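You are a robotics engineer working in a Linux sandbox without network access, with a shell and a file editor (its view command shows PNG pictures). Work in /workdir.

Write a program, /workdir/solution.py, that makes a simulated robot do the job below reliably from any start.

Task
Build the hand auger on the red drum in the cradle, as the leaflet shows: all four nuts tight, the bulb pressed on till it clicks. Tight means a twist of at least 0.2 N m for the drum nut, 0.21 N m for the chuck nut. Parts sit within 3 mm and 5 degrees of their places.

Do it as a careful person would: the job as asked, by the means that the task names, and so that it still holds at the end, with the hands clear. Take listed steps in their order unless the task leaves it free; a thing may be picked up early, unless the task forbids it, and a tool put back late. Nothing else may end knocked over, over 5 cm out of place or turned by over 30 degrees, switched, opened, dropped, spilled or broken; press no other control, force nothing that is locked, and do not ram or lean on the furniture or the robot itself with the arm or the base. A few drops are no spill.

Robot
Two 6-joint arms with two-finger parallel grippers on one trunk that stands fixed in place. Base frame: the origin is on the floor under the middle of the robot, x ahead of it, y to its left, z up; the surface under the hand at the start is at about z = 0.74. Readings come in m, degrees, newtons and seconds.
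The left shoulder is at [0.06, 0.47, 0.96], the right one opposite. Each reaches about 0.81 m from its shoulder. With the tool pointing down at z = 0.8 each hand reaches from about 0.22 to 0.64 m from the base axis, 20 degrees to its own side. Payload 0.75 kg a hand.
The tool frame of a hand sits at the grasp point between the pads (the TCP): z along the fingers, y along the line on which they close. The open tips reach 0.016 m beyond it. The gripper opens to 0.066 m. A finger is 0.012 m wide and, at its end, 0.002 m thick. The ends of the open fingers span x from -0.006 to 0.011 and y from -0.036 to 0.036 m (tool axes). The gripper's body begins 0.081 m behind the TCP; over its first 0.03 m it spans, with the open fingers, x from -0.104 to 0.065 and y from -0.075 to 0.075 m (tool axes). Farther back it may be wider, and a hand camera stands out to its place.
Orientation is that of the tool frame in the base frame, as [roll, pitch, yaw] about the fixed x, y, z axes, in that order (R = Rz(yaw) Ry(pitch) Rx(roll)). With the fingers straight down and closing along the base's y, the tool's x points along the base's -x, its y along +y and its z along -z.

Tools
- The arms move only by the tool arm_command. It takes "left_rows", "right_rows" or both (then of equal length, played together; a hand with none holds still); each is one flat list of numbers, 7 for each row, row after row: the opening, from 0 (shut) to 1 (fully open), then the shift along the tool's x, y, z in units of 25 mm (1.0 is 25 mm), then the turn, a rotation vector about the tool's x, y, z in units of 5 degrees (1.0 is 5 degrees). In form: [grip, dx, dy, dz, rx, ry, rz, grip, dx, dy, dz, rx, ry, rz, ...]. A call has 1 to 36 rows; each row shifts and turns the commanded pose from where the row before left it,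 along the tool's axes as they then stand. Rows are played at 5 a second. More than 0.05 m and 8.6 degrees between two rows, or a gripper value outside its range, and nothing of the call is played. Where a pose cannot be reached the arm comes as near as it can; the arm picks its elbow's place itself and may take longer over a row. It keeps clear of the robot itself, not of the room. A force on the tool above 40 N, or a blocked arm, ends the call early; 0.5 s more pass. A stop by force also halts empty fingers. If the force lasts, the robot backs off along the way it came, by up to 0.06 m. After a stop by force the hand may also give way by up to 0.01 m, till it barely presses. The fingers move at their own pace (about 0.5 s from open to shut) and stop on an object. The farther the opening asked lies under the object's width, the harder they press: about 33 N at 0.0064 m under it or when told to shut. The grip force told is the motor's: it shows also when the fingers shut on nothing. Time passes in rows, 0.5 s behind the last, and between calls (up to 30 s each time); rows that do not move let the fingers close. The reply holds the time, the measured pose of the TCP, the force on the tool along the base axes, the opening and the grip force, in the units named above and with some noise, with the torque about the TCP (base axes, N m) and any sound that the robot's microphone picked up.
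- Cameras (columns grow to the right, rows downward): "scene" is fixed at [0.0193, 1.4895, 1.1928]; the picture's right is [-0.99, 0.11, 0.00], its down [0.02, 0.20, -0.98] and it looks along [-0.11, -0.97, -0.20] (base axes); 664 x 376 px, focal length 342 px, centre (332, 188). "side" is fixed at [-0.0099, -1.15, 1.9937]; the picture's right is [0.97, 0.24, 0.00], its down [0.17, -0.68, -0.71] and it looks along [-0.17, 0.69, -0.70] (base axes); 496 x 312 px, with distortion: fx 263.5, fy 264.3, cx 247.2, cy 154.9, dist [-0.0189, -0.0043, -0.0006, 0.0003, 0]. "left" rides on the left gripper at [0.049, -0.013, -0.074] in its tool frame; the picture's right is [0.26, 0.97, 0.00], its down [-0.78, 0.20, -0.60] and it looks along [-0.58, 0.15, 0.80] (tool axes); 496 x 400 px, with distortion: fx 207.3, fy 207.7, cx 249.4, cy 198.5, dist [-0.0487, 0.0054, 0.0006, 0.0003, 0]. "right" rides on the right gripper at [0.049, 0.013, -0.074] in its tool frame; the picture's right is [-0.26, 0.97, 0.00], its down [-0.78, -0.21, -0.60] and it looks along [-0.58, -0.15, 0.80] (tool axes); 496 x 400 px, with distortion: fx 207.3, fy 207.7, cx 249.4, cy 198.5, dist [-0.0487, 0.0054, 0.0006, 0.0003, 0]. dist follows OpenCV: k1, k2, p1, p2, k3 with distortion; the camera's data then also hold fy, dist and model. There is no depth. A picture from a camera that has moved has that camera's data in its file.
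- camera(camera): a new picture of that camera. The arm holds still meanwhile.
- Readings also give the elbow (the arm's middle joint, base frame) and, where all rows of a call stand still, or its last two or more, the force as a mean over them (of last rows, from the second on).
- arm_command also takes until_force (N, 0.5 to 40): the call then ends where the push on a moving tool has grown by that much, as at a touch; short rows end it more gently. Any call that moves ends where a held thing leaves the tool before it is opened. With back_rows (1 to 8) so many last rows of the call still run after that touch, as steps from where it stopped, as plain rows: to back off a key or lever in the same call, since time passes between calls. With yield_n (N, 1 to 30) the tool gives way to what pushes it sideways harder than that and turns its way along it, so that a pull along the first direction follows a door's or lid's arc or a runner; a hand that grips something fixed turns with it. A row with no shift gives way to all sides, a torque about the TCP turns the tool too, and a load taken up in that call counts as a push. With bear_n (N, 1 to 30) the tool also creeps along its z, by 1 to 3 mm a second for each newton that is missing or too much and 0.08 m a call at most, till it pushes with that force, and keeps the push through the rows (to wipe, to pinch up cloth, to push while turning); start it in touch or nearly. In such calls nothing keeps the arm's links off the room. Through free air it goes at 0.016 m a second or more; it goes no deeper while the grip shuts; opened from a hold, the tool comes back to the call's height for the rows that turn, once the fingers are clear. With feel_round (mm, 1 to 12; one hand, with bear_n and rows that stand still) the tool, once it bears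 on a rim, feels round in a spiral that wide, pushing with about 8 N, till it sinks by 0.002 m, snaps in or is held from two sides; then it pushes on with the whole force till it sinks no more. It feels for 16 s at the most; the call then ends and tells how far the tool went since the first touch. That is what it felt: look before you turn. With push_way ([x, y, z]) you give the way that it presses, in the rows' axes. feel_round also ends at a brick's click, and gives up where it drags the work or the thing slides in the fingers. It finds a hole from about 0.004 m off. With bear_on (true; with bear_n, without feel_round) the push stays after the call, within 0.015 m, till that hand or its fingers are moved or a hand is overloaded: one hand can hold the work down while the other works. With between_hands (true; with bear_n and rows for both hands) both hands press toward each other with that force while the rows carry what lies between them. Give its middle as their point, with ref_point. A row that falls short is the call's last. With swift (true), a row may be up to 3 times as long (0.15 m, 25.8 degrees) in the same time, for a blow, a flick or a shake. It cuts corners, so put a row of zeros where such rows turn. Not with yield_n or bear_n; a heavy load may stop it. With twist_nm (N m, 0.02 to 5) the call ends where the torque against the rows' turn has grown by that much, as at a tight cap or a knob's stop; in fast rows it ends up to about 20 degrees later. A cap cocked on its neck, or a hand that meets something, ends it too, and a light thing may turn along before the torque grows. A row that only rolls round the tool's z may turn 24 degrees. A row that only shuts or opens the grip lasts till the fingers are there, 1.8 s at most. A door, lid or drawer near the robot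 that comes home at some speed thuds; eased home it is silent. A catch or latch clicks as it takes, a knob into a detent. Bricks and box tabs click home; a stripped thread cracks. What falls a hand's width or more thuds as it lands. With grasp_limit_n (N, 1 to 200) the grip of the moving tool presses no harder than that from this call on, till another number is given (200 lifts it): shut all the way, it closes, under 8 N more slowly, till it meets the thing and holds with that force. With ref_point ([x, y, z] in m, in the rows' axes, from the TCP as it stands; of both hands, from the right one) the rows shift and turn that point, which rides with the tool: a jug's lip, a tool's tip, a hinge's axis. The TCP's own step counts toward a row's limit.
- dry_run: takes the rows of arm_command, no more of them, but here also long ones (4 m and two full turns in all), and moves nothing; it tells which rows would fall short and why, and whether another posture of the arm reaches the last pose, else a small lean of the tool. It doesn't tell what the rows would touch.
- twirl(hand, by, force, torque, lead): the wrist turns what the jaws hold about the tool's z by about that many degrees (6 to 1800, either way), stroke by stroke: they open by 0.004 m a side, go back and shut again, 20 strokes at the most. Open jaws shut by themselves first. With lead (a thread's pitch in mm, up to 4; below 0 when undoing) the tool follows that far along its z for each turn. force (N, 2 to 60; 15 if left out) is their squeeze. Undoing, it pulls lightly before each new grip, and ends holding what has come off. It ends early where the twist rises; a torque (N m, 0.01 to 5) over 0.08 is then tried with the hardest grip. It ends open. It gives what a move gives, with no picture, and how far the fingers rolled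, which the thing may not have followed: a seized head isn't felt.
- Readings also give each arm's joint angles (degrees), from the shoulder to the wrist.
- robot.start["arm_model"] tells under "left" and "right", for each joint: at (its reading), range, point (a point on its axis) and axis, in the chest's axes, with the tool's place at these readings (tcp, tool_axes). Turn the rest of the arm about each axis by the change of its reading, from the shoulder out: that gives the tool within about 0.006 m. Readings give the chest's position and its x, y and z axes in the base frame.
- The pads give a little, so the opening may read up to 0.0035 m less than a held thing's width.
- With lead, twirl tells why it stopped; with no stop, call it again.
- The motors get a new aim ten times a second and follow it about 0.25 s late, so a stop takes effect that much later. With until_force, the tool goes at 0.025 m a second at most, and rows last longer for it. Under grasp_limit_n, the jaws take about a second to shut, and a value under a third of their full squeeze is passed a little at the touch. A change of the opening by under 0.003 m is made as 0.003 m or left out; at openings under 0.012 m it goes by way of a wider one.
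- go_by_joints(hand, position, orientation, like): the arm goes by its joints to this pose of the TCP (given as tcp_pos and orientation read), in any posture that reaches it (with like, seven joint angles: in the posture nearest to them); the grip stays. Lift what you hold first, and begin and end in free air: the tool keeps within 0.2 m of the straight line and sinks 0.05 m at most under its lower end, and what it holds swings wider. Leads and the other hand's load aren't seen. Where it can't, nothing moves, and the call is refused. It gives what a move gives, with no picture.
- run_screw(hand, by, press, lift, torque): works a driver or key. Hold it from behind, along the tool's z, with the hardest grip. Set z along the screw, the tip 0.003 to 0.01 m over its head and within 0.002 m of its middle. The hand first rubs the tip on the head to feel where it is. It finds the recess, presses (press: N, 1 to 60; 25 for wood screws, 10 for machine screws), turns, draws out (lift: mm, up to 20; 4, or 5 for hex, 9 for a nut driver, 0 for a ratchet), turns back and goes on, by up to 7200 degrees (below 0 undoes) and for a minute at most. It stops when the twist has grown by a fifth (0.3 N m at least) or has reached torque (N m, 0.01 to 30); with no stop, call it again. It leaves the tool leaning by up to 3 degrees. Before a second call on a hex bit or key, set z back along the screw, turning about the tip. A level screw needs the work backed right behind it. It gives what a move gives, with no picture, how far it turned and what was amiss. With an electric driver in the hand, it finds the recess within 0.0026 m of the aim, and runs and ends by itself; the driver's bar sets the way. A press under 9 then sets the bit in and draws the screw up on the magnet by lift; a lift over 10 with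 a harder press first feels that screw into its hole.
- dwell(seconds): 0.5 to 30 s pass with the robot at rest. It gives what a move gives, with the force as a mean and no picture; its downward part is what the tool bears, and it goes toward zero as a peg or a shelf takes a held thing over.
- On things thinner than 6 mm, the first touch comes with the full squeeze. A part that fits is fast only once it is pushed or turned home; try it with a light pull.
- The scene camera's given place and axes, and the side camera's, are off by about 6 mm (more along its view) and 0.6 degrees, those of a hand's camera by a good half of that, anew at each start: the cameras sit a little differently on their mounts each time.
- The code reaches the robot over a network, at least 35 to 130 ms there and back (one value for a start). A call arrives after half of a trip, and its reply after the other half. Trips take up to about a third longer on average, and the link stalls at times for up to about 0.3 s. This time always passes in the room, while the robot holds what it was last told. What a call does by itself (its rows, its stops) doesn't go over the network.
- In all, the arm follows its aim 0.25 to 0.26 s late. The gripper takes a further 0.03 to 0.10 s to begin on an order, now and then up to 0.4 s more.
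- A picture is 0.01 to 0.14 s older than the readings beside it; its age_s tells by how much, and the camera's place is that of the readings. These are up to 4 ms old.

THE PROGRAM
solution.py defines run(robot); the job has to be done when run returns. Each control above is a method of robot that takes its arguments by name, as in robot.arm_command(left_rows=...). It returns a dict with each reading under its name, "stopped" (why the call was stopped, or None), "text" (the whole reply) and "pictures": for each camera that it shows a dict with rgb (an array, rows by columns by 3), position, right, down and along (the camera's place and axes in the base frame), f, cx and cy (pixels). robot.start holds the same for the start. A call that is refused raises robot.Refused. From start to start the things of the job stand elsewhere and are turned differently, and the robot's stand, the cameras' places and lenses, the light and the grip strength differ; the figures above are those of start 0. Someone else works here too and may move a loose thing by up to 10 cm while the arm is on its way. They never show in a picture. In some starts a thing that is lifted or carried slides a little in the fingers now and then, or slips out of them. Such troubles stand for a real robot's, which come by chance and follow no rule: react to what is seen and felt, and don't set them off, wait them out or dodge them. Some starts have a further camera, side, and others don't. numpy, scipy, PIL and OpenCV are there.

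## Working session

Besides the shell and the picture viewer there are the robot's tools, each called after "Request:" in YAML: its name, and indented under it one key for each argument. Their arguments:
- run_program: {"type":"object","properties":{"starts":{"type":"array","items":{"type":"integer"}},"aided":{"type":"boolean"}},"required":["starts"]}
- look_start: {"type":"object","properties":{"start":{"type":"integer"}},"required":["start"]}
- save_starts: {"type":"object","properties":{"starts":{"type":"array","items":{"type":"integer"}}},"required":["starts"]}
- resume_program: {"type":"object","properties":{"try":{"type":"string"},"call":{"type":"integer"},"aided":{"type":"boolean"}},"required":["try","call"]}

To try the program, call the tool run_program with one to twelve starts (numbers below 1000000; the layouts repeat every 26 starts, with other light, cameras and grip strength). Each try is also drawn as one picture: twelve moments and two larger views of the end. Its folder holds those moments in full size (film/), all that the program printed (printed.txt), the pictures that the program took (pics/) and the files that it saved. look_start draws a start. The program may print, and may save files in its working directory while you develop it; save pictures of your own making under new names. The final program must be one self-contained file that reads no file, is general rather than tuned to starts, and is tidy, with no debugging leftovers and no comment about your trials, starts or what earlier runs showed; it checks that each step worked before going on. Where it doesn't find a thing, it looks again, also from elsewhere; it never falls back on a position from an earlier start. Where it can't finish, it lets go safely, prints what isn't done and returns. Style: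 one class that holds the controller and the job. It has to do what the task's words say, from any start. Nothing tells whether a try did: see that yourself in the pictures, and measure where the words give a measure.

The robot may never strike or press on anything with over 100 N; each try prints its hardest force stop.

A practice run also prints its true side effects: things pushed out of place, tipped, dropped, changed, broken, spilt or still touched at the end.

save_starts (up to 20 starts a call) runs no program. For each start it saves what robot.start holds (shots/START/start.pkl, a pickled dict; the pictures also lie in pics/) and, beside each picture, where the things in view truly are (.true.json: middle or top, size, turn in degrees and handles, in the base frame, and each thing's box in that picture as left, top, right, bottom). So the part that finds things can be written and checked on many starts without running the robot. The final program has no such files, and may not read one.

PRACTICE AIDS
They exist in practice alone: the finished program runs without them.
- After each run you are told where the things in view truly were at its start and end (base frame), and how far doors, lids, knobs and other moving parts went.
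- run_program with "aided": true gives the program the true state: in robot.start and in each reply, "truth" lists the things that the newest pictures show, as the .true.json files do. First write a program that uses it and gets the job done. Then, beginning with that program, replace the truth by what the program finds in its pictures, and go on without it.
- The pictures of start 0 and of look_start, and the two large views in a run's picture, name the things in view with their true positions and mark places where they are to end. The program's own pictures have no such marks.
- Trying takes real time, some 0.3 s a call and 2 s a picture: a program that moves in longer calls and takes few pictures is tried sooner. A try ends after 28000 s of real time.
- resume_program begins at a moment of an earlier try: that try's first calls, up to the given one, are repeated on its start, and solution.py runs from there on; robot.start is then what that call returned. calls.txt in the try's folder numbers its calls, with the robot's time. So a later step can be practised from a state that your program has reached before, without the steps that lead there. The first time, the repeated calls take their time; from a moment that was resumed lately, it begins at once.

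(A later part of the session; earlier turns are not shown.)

```bash
cd /workdir; cat dev/job_0.py dev/job_1.py
```

```text
# ---------------------------------------------------------------- the job

OFFSET_SPREAD = np.array([1.5, 1.5, 2, 3, 3, 3, 0.006, 0.006, 0.006, 0.25, 0.25, 0.25])


class Trouble(Exception):
    """A step that did not work out."""


class Job:
    """The controller of the two arms and the steps of building the auger."""

    def __init__(self, robot):
        self.robot = robot
        self.arms = [Bag(name=name, side=side, shoulder=np.array([0.06, 0.47 * side, 0.96]), grip=1.0, way=np.zeros(6),
                         offsets=np.zeros(12), held=None) for name, side in (('left', 1), ('right', -1))]
        self.things, self.sightings, self.drum = [], [], None
        self.sense(robot.start)
        for arm in self.arms:
            self.reckon(arm)
            arm.mount = inverse(forward(arm, arm.q)) @ make_view(robot.start['pictures'][arm.name]).pose

    # ------------------------------------------------------------ moving

    def sense(self, reply):
        self.reply = reply
        for arm in self.arms:
            rotation = Rotation.from_euler('xyz', reply[arm.name + '_orientation'], degrees=True).as_matrix()
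            arm.q = backward(arm, pose(reply[arm.name + '_tcp_pos'], rotation))
            arm.opening = reply[arm.name + '_opening']

    @staticmethod
    def tool(arm, q=None, offsets=None):
        """Where the tool truly is at some joint readings, by default the present ones."""
        offsets = arm.offsets if offsets is None else offsets
        return pose(offsets[6:9]) @ forward(arm, (arm.q if q is None else q) + offsets[:6])

    def eye(self, arm, q=None, offsets=None):
        offsets = arm.offsets if offsets is None else offsets
        return self.tool(arm, q, offsets) @ pose(rotation=spin(offsets[9:])) @ arm.mount

    @staticmethod
    def joints(arm, tool):
        """The joint readings that put the tool at a pose, or None if it is out of reach."""
        q = backward(arm, pose(-arm.offsets[6:9]) @ tool)
        if q is not None and (LOWEST < q - arm.offsets[:6]).all() and (q - arm.offsets[:6] < HIGHEST).all():
            return q - arm.offsets[:6]
        return None

    @staticmethod
    def lead(arm, q, way, push=0.0):
        """How far the joints' aims must lie beyond their places, against weight and friction and to push down."""
        levers = np.degrees(jacobian(arm, q)[2])
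        load = levers * ((arm.held.kind.weight if arm.held else 0) - push)
        return levers * SAG + (load + way * np.maximum(FRICTION + 0.2 * load * np.sign(levers), 0)) / STIFFNESS

    def reckon(self, arm):
        """Finds the joints' aims from the motors' torques, after a call that has moved them by itself."""
        force, torque = (np.array(self.reply[arm.name + name]) for name in ('_force', '_ft_torque'))
        slope = jacobian(arm, arm.q, (0, 0, -HAND))
        torques = -np.r_[np.degrees(slope[:3, :3]).T @ force, slope[3:, 3:].T @ torque]
        arm.aim = arm.q + np.degrees(jacobian(arm, arm.q)[2]) * SAG + (torques - IDLE_TORQUE) / STIFFNESS
        arm.way = np.zeros(6)

    def play(self, arm, aims, grips=None, **options):
        """Sends aims for the joints as rows; tells whether all of them were played."""
        rows, last = [], arm.aim
        for aim, grip in zip(aims, grips or [arm.grip] * len(aims)):
            distance, angle = apart(forward(arm, last), forward(arm, aim))
            stages = np.linspace(last, aim, int(max(distance / 0.04, angle / 7.5)) + 2)
            for a, b in zip(stages, stages[1:]):
                step = inverse(forward(arm, a)) @ forward(arm, b)
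                rows.append([grip, *step[:3, 3] / 0.025, *spin_of(step[:3, :3]) / 5])
            last, arm.grip = aim, grip
        arm.aim = last
        for first in range(0, len(rows), 36):
            flat = [float(value) for row in rows[first:first + 36] for value in row]
            self.sense(self.robot.arm_command(**{arm.name + '_rows': flat}, **options))
            if self.reply['stopped']:
                self.reckon(arm)
                return False
        return True

    def follow(self, arm, path, pace=0.03, rest=1, free=True, **options):
        """Leads the arm through joint readings, by pace metres a row at the most."""
        aims, last = [], arm.q
        for q in path:
            distance, angle = apart(forward(arm, last), forward(arm, q))
            arm.way = np.tanh((q - last) / ONSET)
            count = int(max(distance / pace, angle / 6, abs(q - last).max() / 6)) + 1
            aims += [stage + self.lead(arm, stage, arm.way) for stage in np.linspace(last, q, count + 1)[1:]]
            last = q
        done = self.play(arm, aims + aims[-1:] * rest, **options)
        if free and done:
            self.rebase(arm, last, 0.7)
        return done

    @staticmethod
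    def rebase(arm, q, gain):
        """Puts part of the joints' distance from q down to their aims not being where they were thought to be."""
        arm.aim = arm.aim + gain * (arm.q - q)

    def straight(self, arm, start, end, step=0.02):
        """Joint readings along a straight line of the tool, or None if part of it is out of reach."""
        distance, angle = apart(start, end)
        count = int(max(distance / step, angle / 6)) + 1
        path = [self.joints(arm, between(start, end, (k + 1) / count)) for k in range(count)]
        return None if any(q is None for q in path) else path

    def line(self, arm, tool, pace=0.02, **options):
        path = self.straight(arm, self.tool(arm), tool, pace)
        if path is None:
            raise Trouble('a straight way is out of reach')
        return self.follow(arm, path, 1.1 * pace, **options)

    def miss(self, arm, tool, point):
        """The shift of a point of the tool, and the turn, that lead to a pose."""
        now = self.tool(arm)
        return np.r_[carry(tool, point) - carry(now, point), spin_of(tool[:3, :3] @ now[:3, :3].T)]

    def trim(self, arm, tool, point, upright=0.3, turning=(0.5, 0.5, 0.5), push=0.0):
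        """One fine move toward a pose; the shoulder, whose friction is large, turns back only where it must."""
        weights = np.r_[1 / MM, 1 / MM, upright / MM, turning]
        slope, miss = jacobian(arm, arm.q + arm.offsets[:6], point) * weights[:, None], self.miss(arm, tool, point) * weights
        step, spared = (np.linalg.solve(slope.T @ slope + np.diag(reluctance), slope.T @ miss)
                        for reluctance in ([0.1] * 6, [0.1, 1e6, 0.1, 0.1, 0.1, 0.1]))
        way = np.tanh(step / ONSET)
        if step[1] * arm.way[1] <= 0 and np.linalg.norm(miss - slope @ spared) < 1:
            step, way = spared, np.tanh(spared / ONSET)
            way[1] = 0.5 * np.sign(arm.way[1])
        q, arm.way = arm.q + step, way
        self.play(arm, [q + self.lead(arm, q, way, push)] * 2)
        return q

    def settle(self, arm, tool, point=PAD, across=0.5 * MM, along=1.5 * MM, tries=5, **options):
        """Corrects the arm in free air till a point of the tool is at its place; tells how far off it is sideways."""
        for attempt in range(tries):
            self.rebase(arm, self.trim(arm, tool, point, 0.7 * across / along, **options), 0.4)
            miss = self.miss(arm, tool, point)
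            if np.hypot(*miss[:2]) < across and abs(miss[2]) < along:
                break
        return np.hypot(*miss[:2])

    def set_grip(self, arm, opening, **options):
        """Opens or shuts the fingers to a width in metres."""
        self.play(arm, [arm.aim] * 2, [float(np.clip(opening / OPENING, 0, 1))] * 2, **options)

    # ------------------------------------------------------------ keeping clear

    def posts(self, but=()):
        """The upright cylinders (x, y, radius, foot, top) that hold the known things."""
        rows = [np.c_[carry(thing.place, thing.kind.posts * [1, 1, 0, 0, 0] @ np.eye(5, 3))[:, :2], thing.kind.posts[:, 2],
                      thing.kind.posts[:, 3:] + thing.place[2, 3]]
                for thing in self.things if not any(thing is other for other in but)]
        return np.vstack(rows + [np.zeros((0, 5))])

    @staticmethod
    def clearance(points, posts):
        """How far some points are from the table, the leaflets behind it, the robot's stand and the posts."""
        x, z = points[:, 0], points[:, 2]
        room = min(z.min() - TABLE, 0.8 * (0.75 + 0.72 * (z - TABLE) - x).min(), np.maximum(x - 0.165, z - 0.9).min())
        low, high = points.min(0) - 0.03, points.max(0) + 0.03
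        near = ((posts[:, :2] + posts[:, 2:3] > low[:2]) & (posts[:, :2] - posts[:, 2:3] < high[:2])).all(1)
        posts = posts[near & (posts[:, 4] > low[2])]
        points = points[points[:, 2] < posts[:, 4].max(initial=0) + 0.03, None]
        radial = np.hypot(points[..., 0] - posts[:, 0], points[..., 1] - posts[:, 1]) - posts[:, 2]
        upright = np.maximum(points[..., 2] - posts[:, 4], posts[:, 3] - points[..., 2])
        return min(room, np.maximum(radial, upright).min(initial=0.03))

    def body(self, arm, opening=None):
        """Points on the hand and on what it holds, in the tool's frame."""
        points = [hand_points(arm.opening if opening is None else opening)]
        if arm.held:
            points += [carry(arm.held.grasp, [[x, y, 0] + polar(radius, angle, z) for angle in range(0, 360, 20)
                                              for z in np.linspace(foot, top, 2 + int((top - foot) / 0.02))])
                       for x, y, radius, foot, top in arm.held.kind.posts]
        return np.vstack(points)

    def raised(self, arm, tool, height):
        """The joint readings with the tool lifted to a height, and drawn in as far as reach demands."""
        inward = unit((arm.shoulder - tool[:3, 3]) * [1, 1, 0])
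        for back in np.arange(0, 0.2, 0.01):
            q = self.joints(arm, pose(UP * max(height - tool[2, 3], 0) + back * inward) @ tool)
            if q is not None:
                return q
        return self.joints(arm, tool)

    def travel(self, arm, goal, pace=0.035):
        """Takes the tool to a pose by the lowest way that is clear."""
        if self.joints(arm, goal) is None:
            raise Trouble('a place is out of reach')
        for _ in range(3):
            here, body, posts = self.tool(arm), self.body(arm), self.posts([arm.held])
            ends = [self.clearance(carry(tool, body), posts) for tool in (here, goal)]
            best = None
            for height in np.r_[0, np.arange(min(here[2, 3], goal[2, 3]) + 0.03, 1.2, 0.03)]:
                corners = [arm.q] + [self.raised(arm, tool, height) for tool in (here, goal) if tool[2, 3] < height]
                corners = [q for q in corners if q is not None] + [self.joints(arm, goal)]
                short = 0
                for a, b in zip(corners, corners[1:]):
                    for q in np.linspace(a, b, 2 + int(abs(b - a).max() / 2))[1:]:
                        tool = self.tool(arm, q)
                        points = carry(tool, body)
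                        away = [np.linalg.norm((tool - end)[:2, 3]) for end in (here, goal)]
                        need = min(0.025, *(room - MM + 0.2 * apart(tool, end)[0] for room, end in zip(ends, (here, goal))))
                        floor = min(0.83, TABLE - 0.02 + 1.5 * min(away))
                        short = max(short, need - self.clearance(points, posts), floor - points[:, 2].min())
                if best is None or short < best[0]:
                    best = short, corners[1:]
                if short <= 0:
                    break
            if self.follow(arm, best[1], pace) and apart(self.tool(arm), goal)[0] < 0.02:
                return
        raise Trouble('the arm does not get where it should')

    def park(self, arm):
        self.travel(arm, pose([0.3, 0.47 * arm.side, 1.05], attitude(0, 0)))

    # ------------------------------------------------------------ looking

    def look(self, arm):
        view = make_view(self.robot.camera(camera=arm.name)['pictures'][arm.name])
        view.arm, view.q, view.opening, view.pose = arm, arm.q, arm.opening, self.eye(arm)
        view.mount = inverse(self.tool(arm)) @ view.pose
        view.screens = list(zip(FINGERS, finger_places(arm.mount, arm.opening)))
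        return view

    def gauge_camera(self, arm):
        """Finds how the camera sits on the hand, from the fingers seen against the wall."""
        best = 0.0, arm.mount
        for azimuth, tilt in ((0, 70), (-25, 60), (15, 45)):
            self.travel(arm, pose([0.45, 0.3 * arm.side, 1.1], attitude(azimuth * arm.side, tilt)))
            views = []
            for opening in (OPENING, 0.033, 0.016):
                self.set_grip(arm, opening)
                views.append(self.look(arm))
            self.set_grip(arm, OPENING)
            mount, score = fit_mount(views, arm.mount)
            best = max(best, (score, mount), key=lambda pair: pair[0])
            if score > 0.85:
                break
        arm.mount = best[1]

    def vantage(self, arm, target, swing, tilt, roll, spot):
        """A clear tool pose that has a target at a spot of the tool's frame, or farther along the camera's ray through it."""
        radial = heading(target - arm.shoulder)
        body, posts = self.body(arm), self.posts([arm.held])
        for farther in np.arange(1, 2.5, 0.1):
            rotation = attitude(radial + swing, tilt, roll)
            tool = pose(target - rotation @ (arm.mount[:3, 3] + farther * (spot - arm.mount[:3, 3])), rotation)
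            q = self.joints(arm, tool)
            if q is not None and q[2] > 28 and self.clearance(carry(tool, body), posts) > 0.02:
                return tool
        return None

    def sight_drum(self, view, reach, yaws=(0,)):
        found = sight(view, DRUM.shape, inverse(view.pose) @ self.drum.place, reach, yaws)
        if found and found.score > 0.55:
            noise = 4 * found.covariance + np.diag(np.array([0.3 * MM] * 3 + [0.1] * 3) ** 2)
            self.sightings.append(Bag(arm=view.arm, q=view.q, place=found.place, weight=np.linalg.inv(np.linalg.cholesky(noise))))
            self.reconcile()
        return found

    def reconcile(self):
        """Finds the joints' offsets and the drum's place that best explain all sightings of the drum."""
        def misfit(x):
            drum = pose(x[24:27], turn('z', x[27]))
            rows = [x[:24] / np.tile(OFFSET_SPREAD, 2), [(x[26] - RIM) / 0.002]]
            for seen in self.sightings:
                place = inverse(self.eye(seen.arm, seen.q, x[:12] if seen.arm.side > 0 else x[12:24])) @ drum
                change = cv2.Rodrigues(place[:3, :3] @ seen.place[:3, :3].T)[0].ravel()
                rows.append(seen.weight @ np.r_[(place - seen.place)[:3, 3], np.degrees(change)])
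            return np.concatenate(rows)

        start = np.r_[self.arms[0].offsets, self.arms[1].offsets, self.drum.place[:3, 3], heading(self.drum.place[:3, 0])]
        scale = np.r_[OFFSET_SPREAD, OFFSET_SPREAD, 0.006, 0.006, 0.006, 2]
        self.fitted = least_squares(misfit, start, x_scale=scale, loss='soft_l1', f_scale=2, max_nfev=8)
        x = self.fitted.x
        self.arms[0].offsets, self.arms[1].offsets, self.drum.place = x[:12], x[12:24], pose(x[24:27], turn('z', x[27]))

    def gauge_arm(self, arm):
        """Looks at the drum from many sides, to learn how the arm's readings are off."""
        count = 0
        for swing, tilt, roll in ((0, 25, 0), (0, 10, 40), (35, 35, 0), (45, 55, 15), (0, 55, 0), (-45, 55, -15),
                                  (-35, 35, 0), (0, 15, -45), (0, 40, 0)):
            tool = self.vantage(arm, self.drum.place[:3, 3], swing, tilt, roll, np.array([0.005, 0, 0.14]))
            if tool is not None:
                self.travel(arm, tool)
                found = self.sight_drum(self.look(arm), 40 if count < 2 else 15, np.arange(-12, 13, 4) if count < 2 else (-4, 0, 4))
                count += bool(found and found.score > 0.55)
        if count < 3:
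            raise Trouble('the drum is not seen well enough')

    # ------------------------------------------------------------ handling parts

    def refine(self, thing, views, spread=(4 * MM, 4 * MM, 3 * MM), yaw=3.0, reach=12):
        """Fits a standing thing's place to some views; tells how well its edges were met."""
        shape, place = thing.kind.shape, thing.place
        anchor = UP * thing.kind.posts[0, 4] / 2
        normal, offset = np.diag(1 / np.array(spread) ** 2), np.zeros(3)
        for view in views:
            seen = inverse(view.pose) @ place
            edges = contour(view, shape, seen, view.screens)
            if len(edges.local) > 10:
                middle = carry(seen, anchor)
                ray = view.pose[:3, :3] @ rays_of(view, project(view, middle) + best_shift(view, edges, reach)[0])
                across = (np.eye(3) - np.outer(ray, ray)) * (view.focal[0] / np.linalg.norm(middle)) ** 2
                normal += across
                offset += across @ (view.pose[:3, 3] - carry(place, anchor))

        def moved(x):
            return nudged(place, np.r_[x[:3], 0, 0, x[3]])

        found = fit(lambda x: [(view, shape, inverse(view.pose) @ moved(x), view.screens) for view in views],
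                    [*spread, yaw], (4, 3, 2, 1.5, 1.5), np.r_[np.linalg.solve(normal, offset), 0])
        thing.place = moved(found.x)
        return found

    def gauge_grasp(self, arm, spread=(1.5 * MM, 0.5 * MM, 1.5 * MM, 0.5, 1.0, 0.5)):
        """Fits how the held part sits in the fingers."""
        view, thing = self.look(arm), arm.held
        pivot = pose(PAD)

        def moved(x):
            return nudged(pivot, x) @ inverse(pivot) @ thing.grasp

        found = fit(lambda x: [(view, thing.kind.shape, inverse(view.mount) @ moved(x), view.screens)], spread, (5, 4, 3, 2, 1.5, 1.5))
        thing.grasp = moved(found.x)
        return found

    @staticmethod
    def hand_at(point, azimuth, tilt, roll=0):
        """The tool's pose that has the middle of the pads at a point."""
        rotation = attitude(azimuth, tilt, roll)
        return pose(point - rotation @ PAD, rotation)

    def lower(self, arm, goal, point, stage=0.015):
        """Lowers the tool upright onto a pose in stages; tells how far above it something stopped it."""
        while True:
            above = -self.miss(arm, goal, point)[2]
            if above < MM:
                return above
            aim = above - stage if above > 1.3 * stage else 0
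            path = self.straight(arm, pose(UP * above) @ goal, pose(UP * aim) @ goal, stage / 3)
            self.follow(arm, path, free=False)
            left = -self.miss(arm, goal, point)[2]
            self.trace(arm, self.miss(arm, goal, point))
            if left - aim > max(4 * MM, 0.4 * (above - aim)):
                return left
            if aim == 0:
                return left
            self.rebase(arm, path[-1], 0.5)

    def bear(self, arm, force, rows=5, **options):
        """Pushes straight down with a force."""
        way = [float(value) for value in -self.tool(arm)[2, :3]]
        self.play(arm, [arm.aim] * rows, bear_n=force, push_way=way, **options)
        self.reckon(arm)

    def witness(self, view, arm, fixed):
        """Where a held part truly is, from a picture of the other hand that also shows some things of known place."""
        thing = arm.held
        place, middle = self.tool(arm) @ thing.grasp, pose(fixed[0].place[:3, 3])

        def layout(x):
            eye = inverse(middle @ pose(x[6:9], spin(x[9:])) @ inverse(middle) @ view.pose)
            items = [(thing.kind.shape, eye @ nudged(place, x))] + [(other.kind.shape, eye @ other.place) for other in fixed]
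            hand = [(FINGERS[k], eye @ self.tool(arm) @ pose([0, side * arm.opening / 2, 0])) for k, side in enumerate((1, -1))]
            return [(view, *item, view.screens + hand + [other for other in items if other is not item]) for item in items]

        found = fit(layout, [2 * MM] * 3 + [0.7] * 3 + [2 * MM] * 3 + [0.4] * 3)
        found.place, found.items = nudged(place, found.x), layout(found.x)
        return found
```

```bash
cd /workdir; cat dev/harness.py dev/e6.py dev/e7.py
```

```text
import pickle, time, sys, os
np.set_printoptions(precision=2, suppress=True, linewidth=170)
KINDS = {k.name: k for k in (DRUM, COIL, COVER, RING, GRIP, COLLET, NUT, CHUCK, BULB)}
NAMES = {'auger drum': DRUM, 'cable coil': COIL, 'drum cover': COVER, 'thrust ring': RING, 'pistol grip': GRIP, 'cable collet': COLLET,
         'drum nut': NUT, 'chuck nut': CHUCK, 'auger bulb': BULB}
class Spy:
    def __init__(s, robot, calls=0):
        s.robot = robot; s.start = robot.start; s.Refused = robot.Refused; s.calls = calls; s.log = []; s.truth = robot.start.get('truth'); s.tag = ''
    def __getattr__(s, name):
        def call(**kw):
            r = getattr(s.robot, name)(**kw); s.calls += 1
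            if r.get('truth') is not None and name == 'camera': s.truth = r['truth']
            s.log.append(dict(n=s.calls, name=name, kw=kw, tag=s.tag, r={k: v for k, v in r.items() if k not in ('pictures',)}))
            if r.get('stopped'): print(f'  [{s.calls}] stopped:', r['stopped'], flush=True)
            elif name != 'camera' and 'short' in r.get('text', ''): print(f'  [{s.calls}] short:', [l for l in r['text'].split('\n') if 'short' in l], flush=True)
            return r
        return call
class Dev(Job):
    def __init__(s, robot):
        s.views = []; super().__init__(Spy(robot)); s.t0 = time.time()
    def look(s, arm):
        v = super().look(arm); v.n = s.robot.calls; v.tag = s.robot.tag; v.truth = s.robot.truth
        w = Bag(**vars(v)); w.rgb = v.rgb.astype(np.uint8); w.arm = arm.name; w.screens = None; w.tool = s.tool(arm); w.mount = arm.mount; w.offsets = arm.offsets
        w.things = [(t.kind.name, t.place.copy()) for t in s.things]; w.held = arm.held and (arm.held.kind.name, arm.held.grasp.copy())
        s.views.append(w); return v
    def say(s, *a): print(f'[{s.robot.calls} {s.reply["clock"]:.0f}s {time.time() - s.t0:.0f}]', *a, flush=True)
    def dump(s):
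        pickle.dump(s.views, open('views.pkl', 'wb')); pickle.dump(s.robot.log, open('log.pkl', 'wb'))
    def mark(s, name):
        d = {k: v for k, v in vars(s).items() if k not in ('robot', 'views', 'reply', 'fitted')}
        pickle.dump((s.robot.calls, d), open(f'state_{name}.pkl', 'wb')); s.say('MARK', name)
    @classmethod
    def resume(c, robot, path):
        s = c.__new__(c); calls, d = pickle.load(open(path, 'rb')); vars(s).update(d); s.robot = Spy(robot, calls); s.views = []; s.reply = robot.start; s.t0 = time.time()
        for t in s.things: t.kind = KINDS.get(t.kind.name, t.kind)
        return s
    def layout(s):
        return s.layout_number
    def seed(s):
        for i in range(26):
            st = pickle.load(open(f'/workdir/shots/{i}/start.pkl', 'rb'))
            if np.allclose(st['left_tcp_pos'], s.robot.start['left_tcp_pos'], atol=.001): break
        else: raise Exception('no layout')
        s.layout_number = i; seen = []
        import json, glob
        for f in glob.glob(f'/workdir/shots/{i}/pics/*.true.json'):
            for t in json.load(open(f))['things']:
                if t['name'] in NAMES and t['centre'] not in seen:
                    seen.append(t['centre']); s.things.append(Bag(kind=NAMES[t['name']], place=place_of(t)))
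        s.drum = s.thing(DRUM)
    def thing(s, kind, k=0): return [t for t in s.things if t.kind is kind][k]
def place_of(t):
    k = NAMES[t['name']]; c = np.array(t['centre']); p = np.r_[c[:2], t['foot_top_z'][0]]; yaw = t['yaw']
    if k is DRUM: return pose([c[0] - .012, c[1], RIM])
    if k is COVER: yaw += 90; p -= polar(.012, yaw)
    if k is GRIP: p -= polar(.0475, yaw)
    return pose(p, turn('z', yaw))
def run(robot):
    import traceback
    out = sys.stdout; sys.stdout = open('out.txt', 'w', buffering=1)
    j = begin(robot)
    try: main(j)
    except Exception: traceback.print_exc(file=sys.stdout); print('CRASH', file=out)
    finally: j.dump(); j.say('end'); sys.stdout = out
def notes(j): return [l for l in j.reply['text'].split('\n') if not l.startswith(('left_', 'right_', 'chest', 'clock', 'left joints', 'right joints'))]
def observe(j, arm, target, swing=0, tilt=40, far=.1):
    T = j.vantage(arm, target, swing, tilt, 0, np.array([-.02, 0, far])); j.travel(arm, T); return j.look(arm)
def trace(s, arm, miss):
    s.say('  miss', (miss[:3] * 1000).round(1), miss[3:].round(1), 'F', s.reply[arm.name + '_force'], 'open', arm.opening, s.reply.get('sound', ''))
Dev.trace = trace
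def tru(s, name):
    return [(t['centre'], t['yaw'], t['tilt'], t['foot_top_z']) for t in s.robot.truth if t['name'] == name]
Dev.tru = tru
def reseed(j, arm):
    j.look(arm)
    for t in j.robot.truth:
        if t['name'] in ('cable coil', 'drum cover'): j.thing(NAMES[t['name']]).place = place_of(t)
def stance(j, arm, points, az, tilt, roll, opening, but):
    posts = j.posts(but); body = hand_points(opening); cost = 0
    for p in points:
        T = j.hand_at(p, az, tilt, roll); q = j.joints(arm, T)
        if q is None: return 99
        c = j.clearance(carry(T, body), posts)
        if c < .002: return 99
        cost = max(cost, max(0, 45 - q[2]) / 15 + max(0, 30 - q[4]) / 10 + abs(q[3]) / 90 + max(0, .015 - c) * 100)
    return cost
def take(j, arm, t, h, az, tilt, roll, opening, back=None, **kw):
    yaw = 3 if t.kind in (COVER, GRIP) else .001
    G = lambda: j.hand_at(t.place[:3, 3] + UP * h, az, tilt, roll)
    back = UP * .04 if back is None else back
    j.set_grip(arm, opening)
    j.travel(arm, pose(back) @ G()); V = [j.look(arm)]; p0 = t.place[:3, 3]
    r = j.refine(t, V, yaw=yaw); j.say('pre', t.kind.name, (t.place[:3, 3] - p0) * 1000, round(r.score, 2), r.error[:3] * 1000)
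    j.line(arm, G(), .008); j.settle(arm, G(), PAD, across=.001, along=.001, tries=3); V.append(j.look(arm)); p0 = t.place[:3, 3]
    r = j.refine(t, V, yaw=yaw, reach=6); j.say('at', (t.place[:3, 3] - p0) * 1000, np.round(r.scores, 2), r.error[:3] * 1000)
    j.settle(arm, G(), PAD, across=.001, along=.001, tries=3); j.say('off', (j.tool(arm) - G())[:3, 3] * 1000)
    t.grasp = inverse(j.tool(arm)) @ t.place; t.grasp[1, 3] -= carry(t.grasp, UP * h)[1]
    j.set_grip(arm, 0, **kw); j.set_grip(arm, 0); arm.held = t; j.say('shut', arm.opening, j.reply[arm.name + '_grip_force'])
    j.line(arm, pose(UP * .03) @ j.tool(arm), .008); regauge(j, arm)
def regauge(j, arm):
    t = arm.held; r = j.gauge_grasp(arm); W = j.tool(arm) @ t.grasp
    j.say('grasp', r.x[:3] * 1000, r.x[3:], 'score', round(r.score, 2), 'err', r.error[:3] * 1000, r.error[3:], 'world', W[:3, 3] * 1000, 'lean', np.degrees(W[:2, 2]), 'open', arm.opening,
          [j.tru(n) for n in NAMES if NAMES[n] is t.kind])
def show(found, name):
    sys.path.insert(0, '/workdir/dev'); from dbg import overlay
    v = found.items[0][0]; cv2.imwrite(name + '.png', overlay(v, [contour(*it) for it in found.items], 700))
def where(j, arm, ref=None):
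    t = arm.held; W = j.tool(arm) @ t.grasp; D = j.drum.place[:3, 3] if ref is None else ref
    j.say('foot', (W[:3, 3] - D) * 1000, 'lean', np.degrees(W[:2, 2]), 'yaw', round(wrap(heading(W[:3, 0]) - heading(j.drum.place[:3, 0]), 120), 2), j.reply[arm.name + '_force'], arm.opening, [n for n in notes(j) if not n.startswith(('taken', 'stopped'))])
def wit(j, arm, other, fixed, name=None):
    f = j.witness(j.look(other), arm, fixed); j.say('witness', f.x[:3] * 1000, f.x[3:6], 'err', f.error[:3] * 1000, f.error[3:6], 'cam', f.x[6:9] * 1000, f.x[9:], np.round(f.scores, 2))
    if name: show(f, name)
    return f
def begin(robot):
    return Dev.resume(robot,'/workdir/runs/016_start0/state_coil.pkl')
CABLE=kind('cable',[lathe([(0,58),(2.6,58),(2.6,196),(0,196)])],[(0,0,3,0,196)])
def main(j):
    L,R=j.arms; D=j.drum.place[:3,3]; j.sense(j.robot.start); j.reckon(L); j.reckon(R); j.thing(COIL).place[2,3]=.784
    c=Bag(kind=CABLE,place=j.thing(COIL).place.copy())
    V=[observe(j,L,D+UP*.08,s,40,.09) for s in (25,-30)]+[observe(j,R,D+UP*.07,0,45,.09)]
    r=j.refine(c,V,(.003,.003,.002),.001); j.say('cable',(c.place[:3,3]-D)*1000,r.scores,r.error*1000,j.tru('cable coil')); j.thing(COIL).place=c.place
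    j.travel(L,pose([.36,.3,1.05],attitude(0,10))); reseed(j,L)
    t=j.thing(COVER); h=.097; tilt=45
    V=[]
    for s,ti in ((0,15),(25,35)):
        T=j.vantage(L,t.place[:3,3]+UP*.03,s,ti,0,np.array([-.03,0,.13])); j.travel(L,T); V.append(j.look(L))
        r=j.refine(t,V,(.006,.006,.002),3); j.say(t.place[:3,3],heading(t.place[:3,0]),r.scores,j.tru('drum cover'))
    best=None
    for az in range(-90,60,3):
        c1=stance(j,L,[t.place[:3,3]+UP*z for z in (h,h+.04)],az,tilt,0,.045,[t])
        az2=wrap(az+heading(j.drum.place[:3,0])-heading(t.place[:3,0])+35,120)-35
        c2=stance(j,L,[D+UP*z for z in (h,h+.19)],az2,tilt,0,.03,[t,j.thing(COIL)])
        if best is None or c1+c2<best[0]: best=c1+c2,az,az2
    j.say(best); _,az,az2=best
    take(j,L,t,h,az,tilt,0,.045)
    def goal(at):
        rel=wrap(heading((j.hand_at(D,az2,tilt)@t.grasp)[:3,0])-heading(j.drum.place[:3,0]),360); rel=round(rel/120)*120
        return pose(at,j.drum.place[:3,:3]@turn('z',rel))@inverse(t.grasp)
    at=np.r_[c.place[:2,3],D[2]]; foot=t.grasp[:3,3]; neck=carry(t.grasp,UP*.06)
    j.travel(L,pose(UP*.195)@goal(at),.025); regauge(j,L); j.look(R); j.mark('cover_high')
    j.line(L,pose(UP*.14)@goal(at),.01); j.say('settled',j.settle(L,pose(UP*.135)@goal(at),neck,along=.003)); j.look(R)
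    a=j.lower(L,pose(UP*.04)@goal(at),neck); j.say('left',a); regauge(j,L); j.look(R); j.mark('cover_low')
def begin(robot):
    return Dev.resume(robot,'/workdir/runs/026_start0/state_c0.pkl')
def about(P,a): return pose(P)@pose(rotation=turn('z',a))@pose(-P)
def main(j):
    L,R=j.arms; D=j.drum.place[:3,3]; t=L.held; G=j.tool(L)
    for a in (-2,-4,-7,-10,-14):
        j.follow(L,[j.joints(L,about(D,a)@G)],rest=2,free=False); where(j,L); j.say(j.reply['left_ft_torque'])
        if abs(j.reply['left_ft_torque'][2])>.45: break
    j.look(R); j.say(j.tru('auger drum'),j.tru('drum cover'))
```

```bash
cd /workdir; cat tmp/vs.py tmp/sh.py tmp/zoom.py tmp/r1.py dev/dbg.py; ls runs | tail -30; ls runs/026_start0; cat runs/026_start0/out.txt; head -c 3000 tmp/all.txt
```

```text
import sys; sys.path.insert(0,'/workdir/dev')
from lib import *; from dbg import *
def views(run):
    V=pickle.load(open(f'/workdir/runs/{run}/views.pkl','rb'))
    for v in V: v.rgb=v.rgb.astype(np.float32); v.screens=list(zip(FINGERS,finger_places(v.mount,v.opening)))
    return V
if __name__=='__main__':
    V=views(sys.argv[1]); a,b=int(sys.argv[2]),int(sys.argv[3]); sc=float(sys.argv[4]) if len(sys.argv)>4 else .75
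    sheet([overlay(v,[],sc,label=f'{v.n} {v.tag}') for v in V if a<=v.n<=b],'/workdir/tmp/v.png',int(3/sc+.01))
import sys; sys.path.insert(0,'/workdir/dev')
from dbg import *
ims=[cv2.imread(f) for f in sys.argv[2:]]; sheet([i for i in ims if i is not None],'/workdir/tmp/v.png',int(sys.argv[1]))
import sys; sys.path.insert(0,'/workdir/tmp')
from vs import *
def crop(v,c,half,size=370,gamma=.7,edges=[]):
    return overlay(v,edges,size,gamma=gamma,box=(max(0,int(c[0]-half)),max(0,int(c[1]-half)),int(c[0]+half),int(c[1]+half)),label=f'{v.n}')
if __name__=='__main__':
    V=views(sys.argv[1]); ims=[]
    for a in sys.argv[3:]:
        n,x,y,h=map(int,a.split(',')); v=[v for v in V if v.n==n][0]
        ims.append(crop(v,(495-x,399-y),h,int(sys.argv[2])))
    sheet(ims,'/workdir/tmp/v.png',1500//int(sys.argv[2]))
import sys; sys.path.insert(0,'/workdir/dev')
from full import *
j=Job.__new__(Job); arms=[Bag(name=n,side=s,shoulder=np.array([.06,.47*s,.96]),offsets=np.zeros(12),held=None) for n,s in (('L',1),('R',-1))]
body=hand_points(.029); upper=body[body[:,2]<-.01]
HIGHEST[:]=[170,68,150,170,123,172]; LOWEST[2]=float(sys.argv[1]); LOWEST[4]=8
for D in [(.526,.1),(.526,.15),(.526,.2),(.526,.05),(.476,0),(.476,.05),(.476,.1),(.476,.2),(.425,.15),(.476,-.1),(.576,0)]:
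    D=np.r_[D,RIM]; j.things=[Bag(kind=COVER,place=pose(D)),Bag(kind=COIL,place=pose(D-UP*.019)),Bag(kind=DRUM,place=pose(D))]; posts=j.posts(); out=[]
    for a in LUGS:
        P=D+polar(.082,a,.03); res=[]
        for arm in arms:
            best=(0,)
            for tilt in range(0,85,5):
                ok=[]; azs=np.arange(-200,200,4)
                for az in azs:
                    T=j.hand_at(P,az,tilt); q=j.joints(arm,T)
                    ok.append(q is not None and j.clearance(carry(T,upper),posts)>.003)
                e=np.flatnonzero(np.diff(np.r_[0,ok,0]))
                for s,t in zip(e[::2],e[1::2]):
                    if azs[t-1]-azs[s]>best[0]: best=(int(azs[t-1]-azs[s]),tilt,int(azs[s]))
            res.append(f'{arm.name}{best}')
        out.append(' '.join(res))
    print(D[:2],' | '.join(out),flush=True)
import cv2,numpy as np,pickle,sys
sys.path.insert(0,'/workdir/dev')
np.set_printoptions(precision=3, suppress=True, linewidth=170)
def overlay(view, edgesets, scale=4, margin=15, gamma=0.8, box=None, label=None):
    pts=np.vstack([e.pixels for e in edgesets]) if edgesets else np.array([[0,0],[495,399.]])
    H,W=view.rgb.shape[:2]
    if len(pts)==0: pts=np.array([[0,0],[W-1,H-1.]])
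    x0,y0=np.maximum(pts.min(0)-margin,0).astype(int); x1,y1=np.minimum(pts.max(0)+margin,[W,H]).astype(int)
    if box: x0,y0,x1,y1=box
    im=(255*(view.rgb[y0:y1,x0:x1,::-1]/255)**gamma).astype(np.uint8)
    if scale>20: scale=scale/max(im.shape[:2])
    im=cv2.resize(im,None,fx=scale,fy=scale,interpolation=cv2.INTER_CUBIC)
    for e in edgesets:
        for p,o in zip(e.pixels,e.outer):
            q=((p-[x0,y0]+0.5)*scale-0.5)
            cv2.circle(im,tuple((q*16).round().astype(int)),16 if scale>2.5 else 8,(0,255,0) if o else (255,255,0),-1,cv2.LINE_AA,4)
    if W==496 and H==400: im=cv2.rotate(im,cv2.ROTATE_180)
    if label: cv2.putText(im,label,(3,12),0,0.45,(0,255,255),1)
    return im
def sheet(ims,out,cols=4):
    h=max(i.shape[0] for i in ims); w=max(i.shape[1] for i in ims)
    ims=[cv2.copyMakeBorder(i,0,h-i.shape[0]+2,0,w-i.shape[1]+2,0) for i in ims]
    cols=min(cols,len(ims))
    while len(ims)%cols: ims.append(np.zeros_like(ims[0]))
    cv2.imwrite(out,np.vstack([np.hstack(ims[i:i+cols]) for i in range(0,len(ims),cols)]))
def plot(series,w=380,h=280,title='',lines=True):
    im=np.full((h,w,3),255,np.uint8); P=np.vstack([np.c_[x,y] for x,y in series]); lo,hi=P.min(0),P.max(0); hi=np.maximum(hi,lo+1e-9)
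    for k,(x,y) in enumerate(series):
        c=[(200,0,0),(0,0,220),(0,150,0),(0,140,200),(160,0,160),(0,0,0)][k%6]
        p=np.c_[10+(np.array(x)-lo[0])/(hi[0]-lo[0])*(w-20),h-10-(np.array(y)-lo[1])/(hi[1]-lo[1])*(h-40)].astype(np.int32)
        if lines: cv2.polylines(im,[p],False,c,1,cv2.LINE_AA)
        for q in p: cv2.circle(im,tuple(map(int,q)),2,c,-1)
    cv2.putText(im,title+' x[%.2f,%.2f] y[%.2f,%.2f]'%(lo[0],hi[0],lo[1],hi[1]),(4,14),0,0.42,(0,0,0),1)
    return im
011_start19
011_start3
012_start0
012_start1
012_start2
012_start3
012_start4
012_start5
013_start1
014_start1
015_start0
015_start7
016_start0
017_start0
017_start1
017_start2
018_start0
019_start0
020_start0
020_start1
020_start2
021_start0
021_start1
021_start2
022_start0
023_start0
024_start0
025_start0
026_start0
027_start0
calls.txt
film
film.png
log.pkl
out.txt
pics
printed.txt
solution.py
state_c0.pkl
state_c23.pkl
state_c35.pkl
views.pkl
w0.png
w1.png
w2.png
w3.png
[113 192s 8] witness [-0.17  0.33 -2.04] [ 0.04 -0.14  0.02] err [0.48 0.51 0.33] [0.19 0.19 0.47] cam [ 0.12 -0.99  1.  ] [ 0.03 -0.15  0.01] [0.9  0.84 0.73]
[114 194s 12]   miss [ -0.6  -1.4 -87.6] [-0.2  0.   0. ] F [0.4, 0.4, -0.1] open 0.024 
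[115 195s 16]   miss [ -0.5  -1.5 -74.4] [-0.   0.2  0.1] F [3.9, -3.7, 4.7] open 0.024 
[116 197s 19]   miss [ -1.1  -1.3 -60.2] [-0.2  0.1 -0.5] F [3.6, -1.7, 3.2] open 0.024 
[117 198s 23]   miss [ -0.3  -1.3 -46.7] [0.  0.1 0.2] F [3.2, -1.9, 4.2] open 0.024 
[118 200s 29]   miss [ -0.2  -1.5 -30.7] [ 0.   0.2 -0.1] F [-2.2, 4.8, 0.3] open 0.024 
[119 202s 34]   miss [ -0.9  -0.4 -18.9] [0.1 0.1 0.1] F [2.9, -2.0, 4.4] open 0.024 
[120 203s 38]   miss [-1.  -0.2 -0.5] [0.2 0.  0.1] F [4.6, -1.6, 3.9] open 0.024 
[120 203s 38] foot [-2.365 -1.172 35.515] lean [-0.037  0.163] yaw -0.1 [4.6, -1.6, 3.9] 0.024 []
[121 203s 40] witness [-0.482  0.097 -1.697] [-0.12   0.032  0.027] err [0.645 0.617 0.532] [0.328 0.358 0.317] cam [ 0.493 -0.224  0.758] [ 0.112 -0.091  0.025] [0.94 0.82 0.4 ]
[121 203s 40] MARK c35
[126 208s 54] foot [-0.783 -0.557 25.631] lean [ 0.555 -0.522] yaw -0.03 [-0.4, -0.3, 0.2] 0.024 []
[127 208s 55] witness [ 0.103 -0.396  0.245] [ 0.152  0.015 -0.066] err [0.608 0.581 0.569] [0.321 0.365 0.331] cam [ 0.665 -0.268  0.277] [0.138 0.096 0.005] [0.94 0.85 0.54]
[132 214s 67] foot [-0.458  0.619 20.466] lean [ 0.353 -0.539] yaw 0.21 [1.6, -0.6, -1.1] 0.024 []
[132 214s 67] MARK c23
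[133 215s 70]   miss [ -0.1  -0.2 -16.6] [ 0.2 -0.1 -0. ] F [1.7, -2.1, 3.7] open 0.024 
[134 217s 74]   miss [-0.4  0.1 -9.6] [0.1 0.  0.2] F [3.0, -2.4, 3.3] open 0.024 
[135 219s 77]   miss [-0.6  0.5 -3.3] [ 0.1  0.2 -0.1] F [2.8, -4.0, 6.2] open 0.024 
[135 219s 77] foot [ 0.64  -0.458  0.283] lean [-0.239  0.128] yaw 0.14 [2.8, -4.0, 6.2] 0.024 []
[136 219s 78] witness [-0.246  0.344  0.274] [-0.163  0.24  -0.453] err [0.582 0.611 0.589] [0.313 0.344 0.344] cam [ 0.8   -0.116  0.349] [ 0.257 -0.02   0.077] [0.69 0.85 0.  ]
[136 219s 78] [([0.537, 0.1, 0.866], -90.0, 0, [0.802, 0.93])]
[136 219s 78] MARK c0
[136 219s 78] end
0 ['scene', 'right', 'left', 'side'] [0.3099, 0.1717, 1.0729] [0.3429, -0.0876, 0.9884] [-0.0, 0.0001, 0.9602]
    cable coil [0.625, 0.358, 0.838] [0.127, 0.127, 0.196] -96.0 0 0.74 {}
    drum cover [0.421, 0.311, 0.804] [0.164, 0.161, 0.128] -60.0 0 0.74 {}
    thrust ring [0.614, 0.204, 0.744] [0.042, 0.042, 0.009] 58.0 0 0.74 {}
    pistol grip [0.591, -0.093, 0.763] [0.134, 0.039, 0.046] 2.0 0 0.74 {}
    cable collet [0.393, 0.027, 0.747] [0.016, 0.016, 0.014] 149.0 0 0.74 {}
    drum nut [0.321, -0.046, 0.747] [0.025, 0.025, 0.015] -125.0 0 0.74 {}
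    drum nut [0.661, -0.163, 0.747] [0.025, 0.025, 0.015] 102.0 0 0.74 {}
    drum nut [0.53, -0.211, 0.747] [0.025, 0.025, 0.015] -40.0 0 0.74 {}
    chuck nut [0.319, -0.193, 0.758] [0.032, 0.032, 0.036] 10.0 0 0.74 {}
    auger bulb [0.412, -0.236, 0.763] [0.024, 0.024, 0.047] 11.0 0 0.74 {}
    auger parts board [0.4, -0.115, 0.749] [0.17, 0.116, 0.019] -90.0 0 0.74 {}
    auger drum [0.538, 0.1, 0.787] [0.164, 0.161, 0.07] -90.0 0 0.752 {}
    thick washer [0.407, -0.319, 0.758] [0.018, 0.018, 0.002] -90.0 0 0.757 {}
    thick washer [0.407, -0.373, 0.758] [0.018, 0.018, 0.002] -90.0 0 0.757 {}
    sleeve board [0.435, -0.4, 0.751] [0.21, 0.116, 0.023] -90.0 0 0.74 {}
    thumb nut [0.407, -0.427, 0.756] [0.025, 0.025, 0.015] -90.0 0 0.749 {}
1 ['scene', 'right', 'left', 'side'] [0.3142, 0.1629, 1.0771] [0.2805, -0.0718, 1.065] [0.0001, 0.0001, 0.96]
    cable coil [0.616, 0.353, 0.838] [0.127, 0.127, 0.196] 90.0 0 0.74 {}
    drum cover [0.421, 0.361, 0.804] [0.164, 0.161, 0.128] -60.0 0 0.74 {}
    thrust ring [0.462, -0.199, 0.744] [0.042, 0.042, 0.009] 82.0 0 0.74 {}
    pistol grip [0.592, -0.063, 0.763] [0.134, 0.039, 0.046] 100.0 0 0.74 {}
    cable collet [0.543, -0.157, 0.747] [0.016, 0.016, 0.014] -8.0 0 0.74 {}
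    drum nut [0.648, 0.072, 0.747] [0.025, 0.025, 0.015] -8.0 0 0.74 {}
    drum nut [0.391, -0.172, 0.747] [0.025, 0.025, 0.015] 112.0 0 0.74 {}
    drum nut [0.336, -0.197, 0.747] [0.025, 0.025, 0.015] 145.0 0 0.74 {}
    chuck nut [0.406, 0.197, 0.758] [0.032, 0.032, 0.036] -29.0 0 0.74 {}
    auger bulb [0.396, 0.095, 0.763] [0.024, 0.024, 0.047] -136.0 0 0.74 {}
    auger parts board [0.4, -0.065, 0.749] [0.17, 0.116, 0.019] -90.0 0 0.74 {}
    auger drum [0.538, 0.15, 0.787] [0.164, 0.161, 0.07] -90.0 0 0.752 {}
    thick washer [0.407, -0.269, 0.758] [0.018, 0.018, 0.002] -90.0 0 0.757 {}
    short sleeve [0.467, -0.269, 0.762] [0.013, 0.013, 0.027] -90.0 0 0.749 {}
    thick washer [0.407, -0.323, 0.758] [0.018, 0.018, 0.002] -90.0 0 0.757 {}
    short sleeve [0.467, -0.323, 0.762] [0.013, 0.013, 0.027] -90.0 0 0.749 {}
2 ['scene', 'right', 'left', 'side'] [0.3112, 0.1697, 1.052] [0.3449, -0.0793, 1.0144] [-0.0001, 0.0001, 0.9599]
    cable coil [0.64, 0.359, 0.838] [0.127, 0.127, 0.196] 94.0 0 0.74 {}
    drum cover [0.421, 0.311, 0.804] [0.164, 0.161, 0.128] -60.0 0 0.74 {}
    thrust ring [0.393, 0.12, 0.744] [0.042, 0.042, 0.009] 162.0 0 0.74 {}
    pistol gri
```

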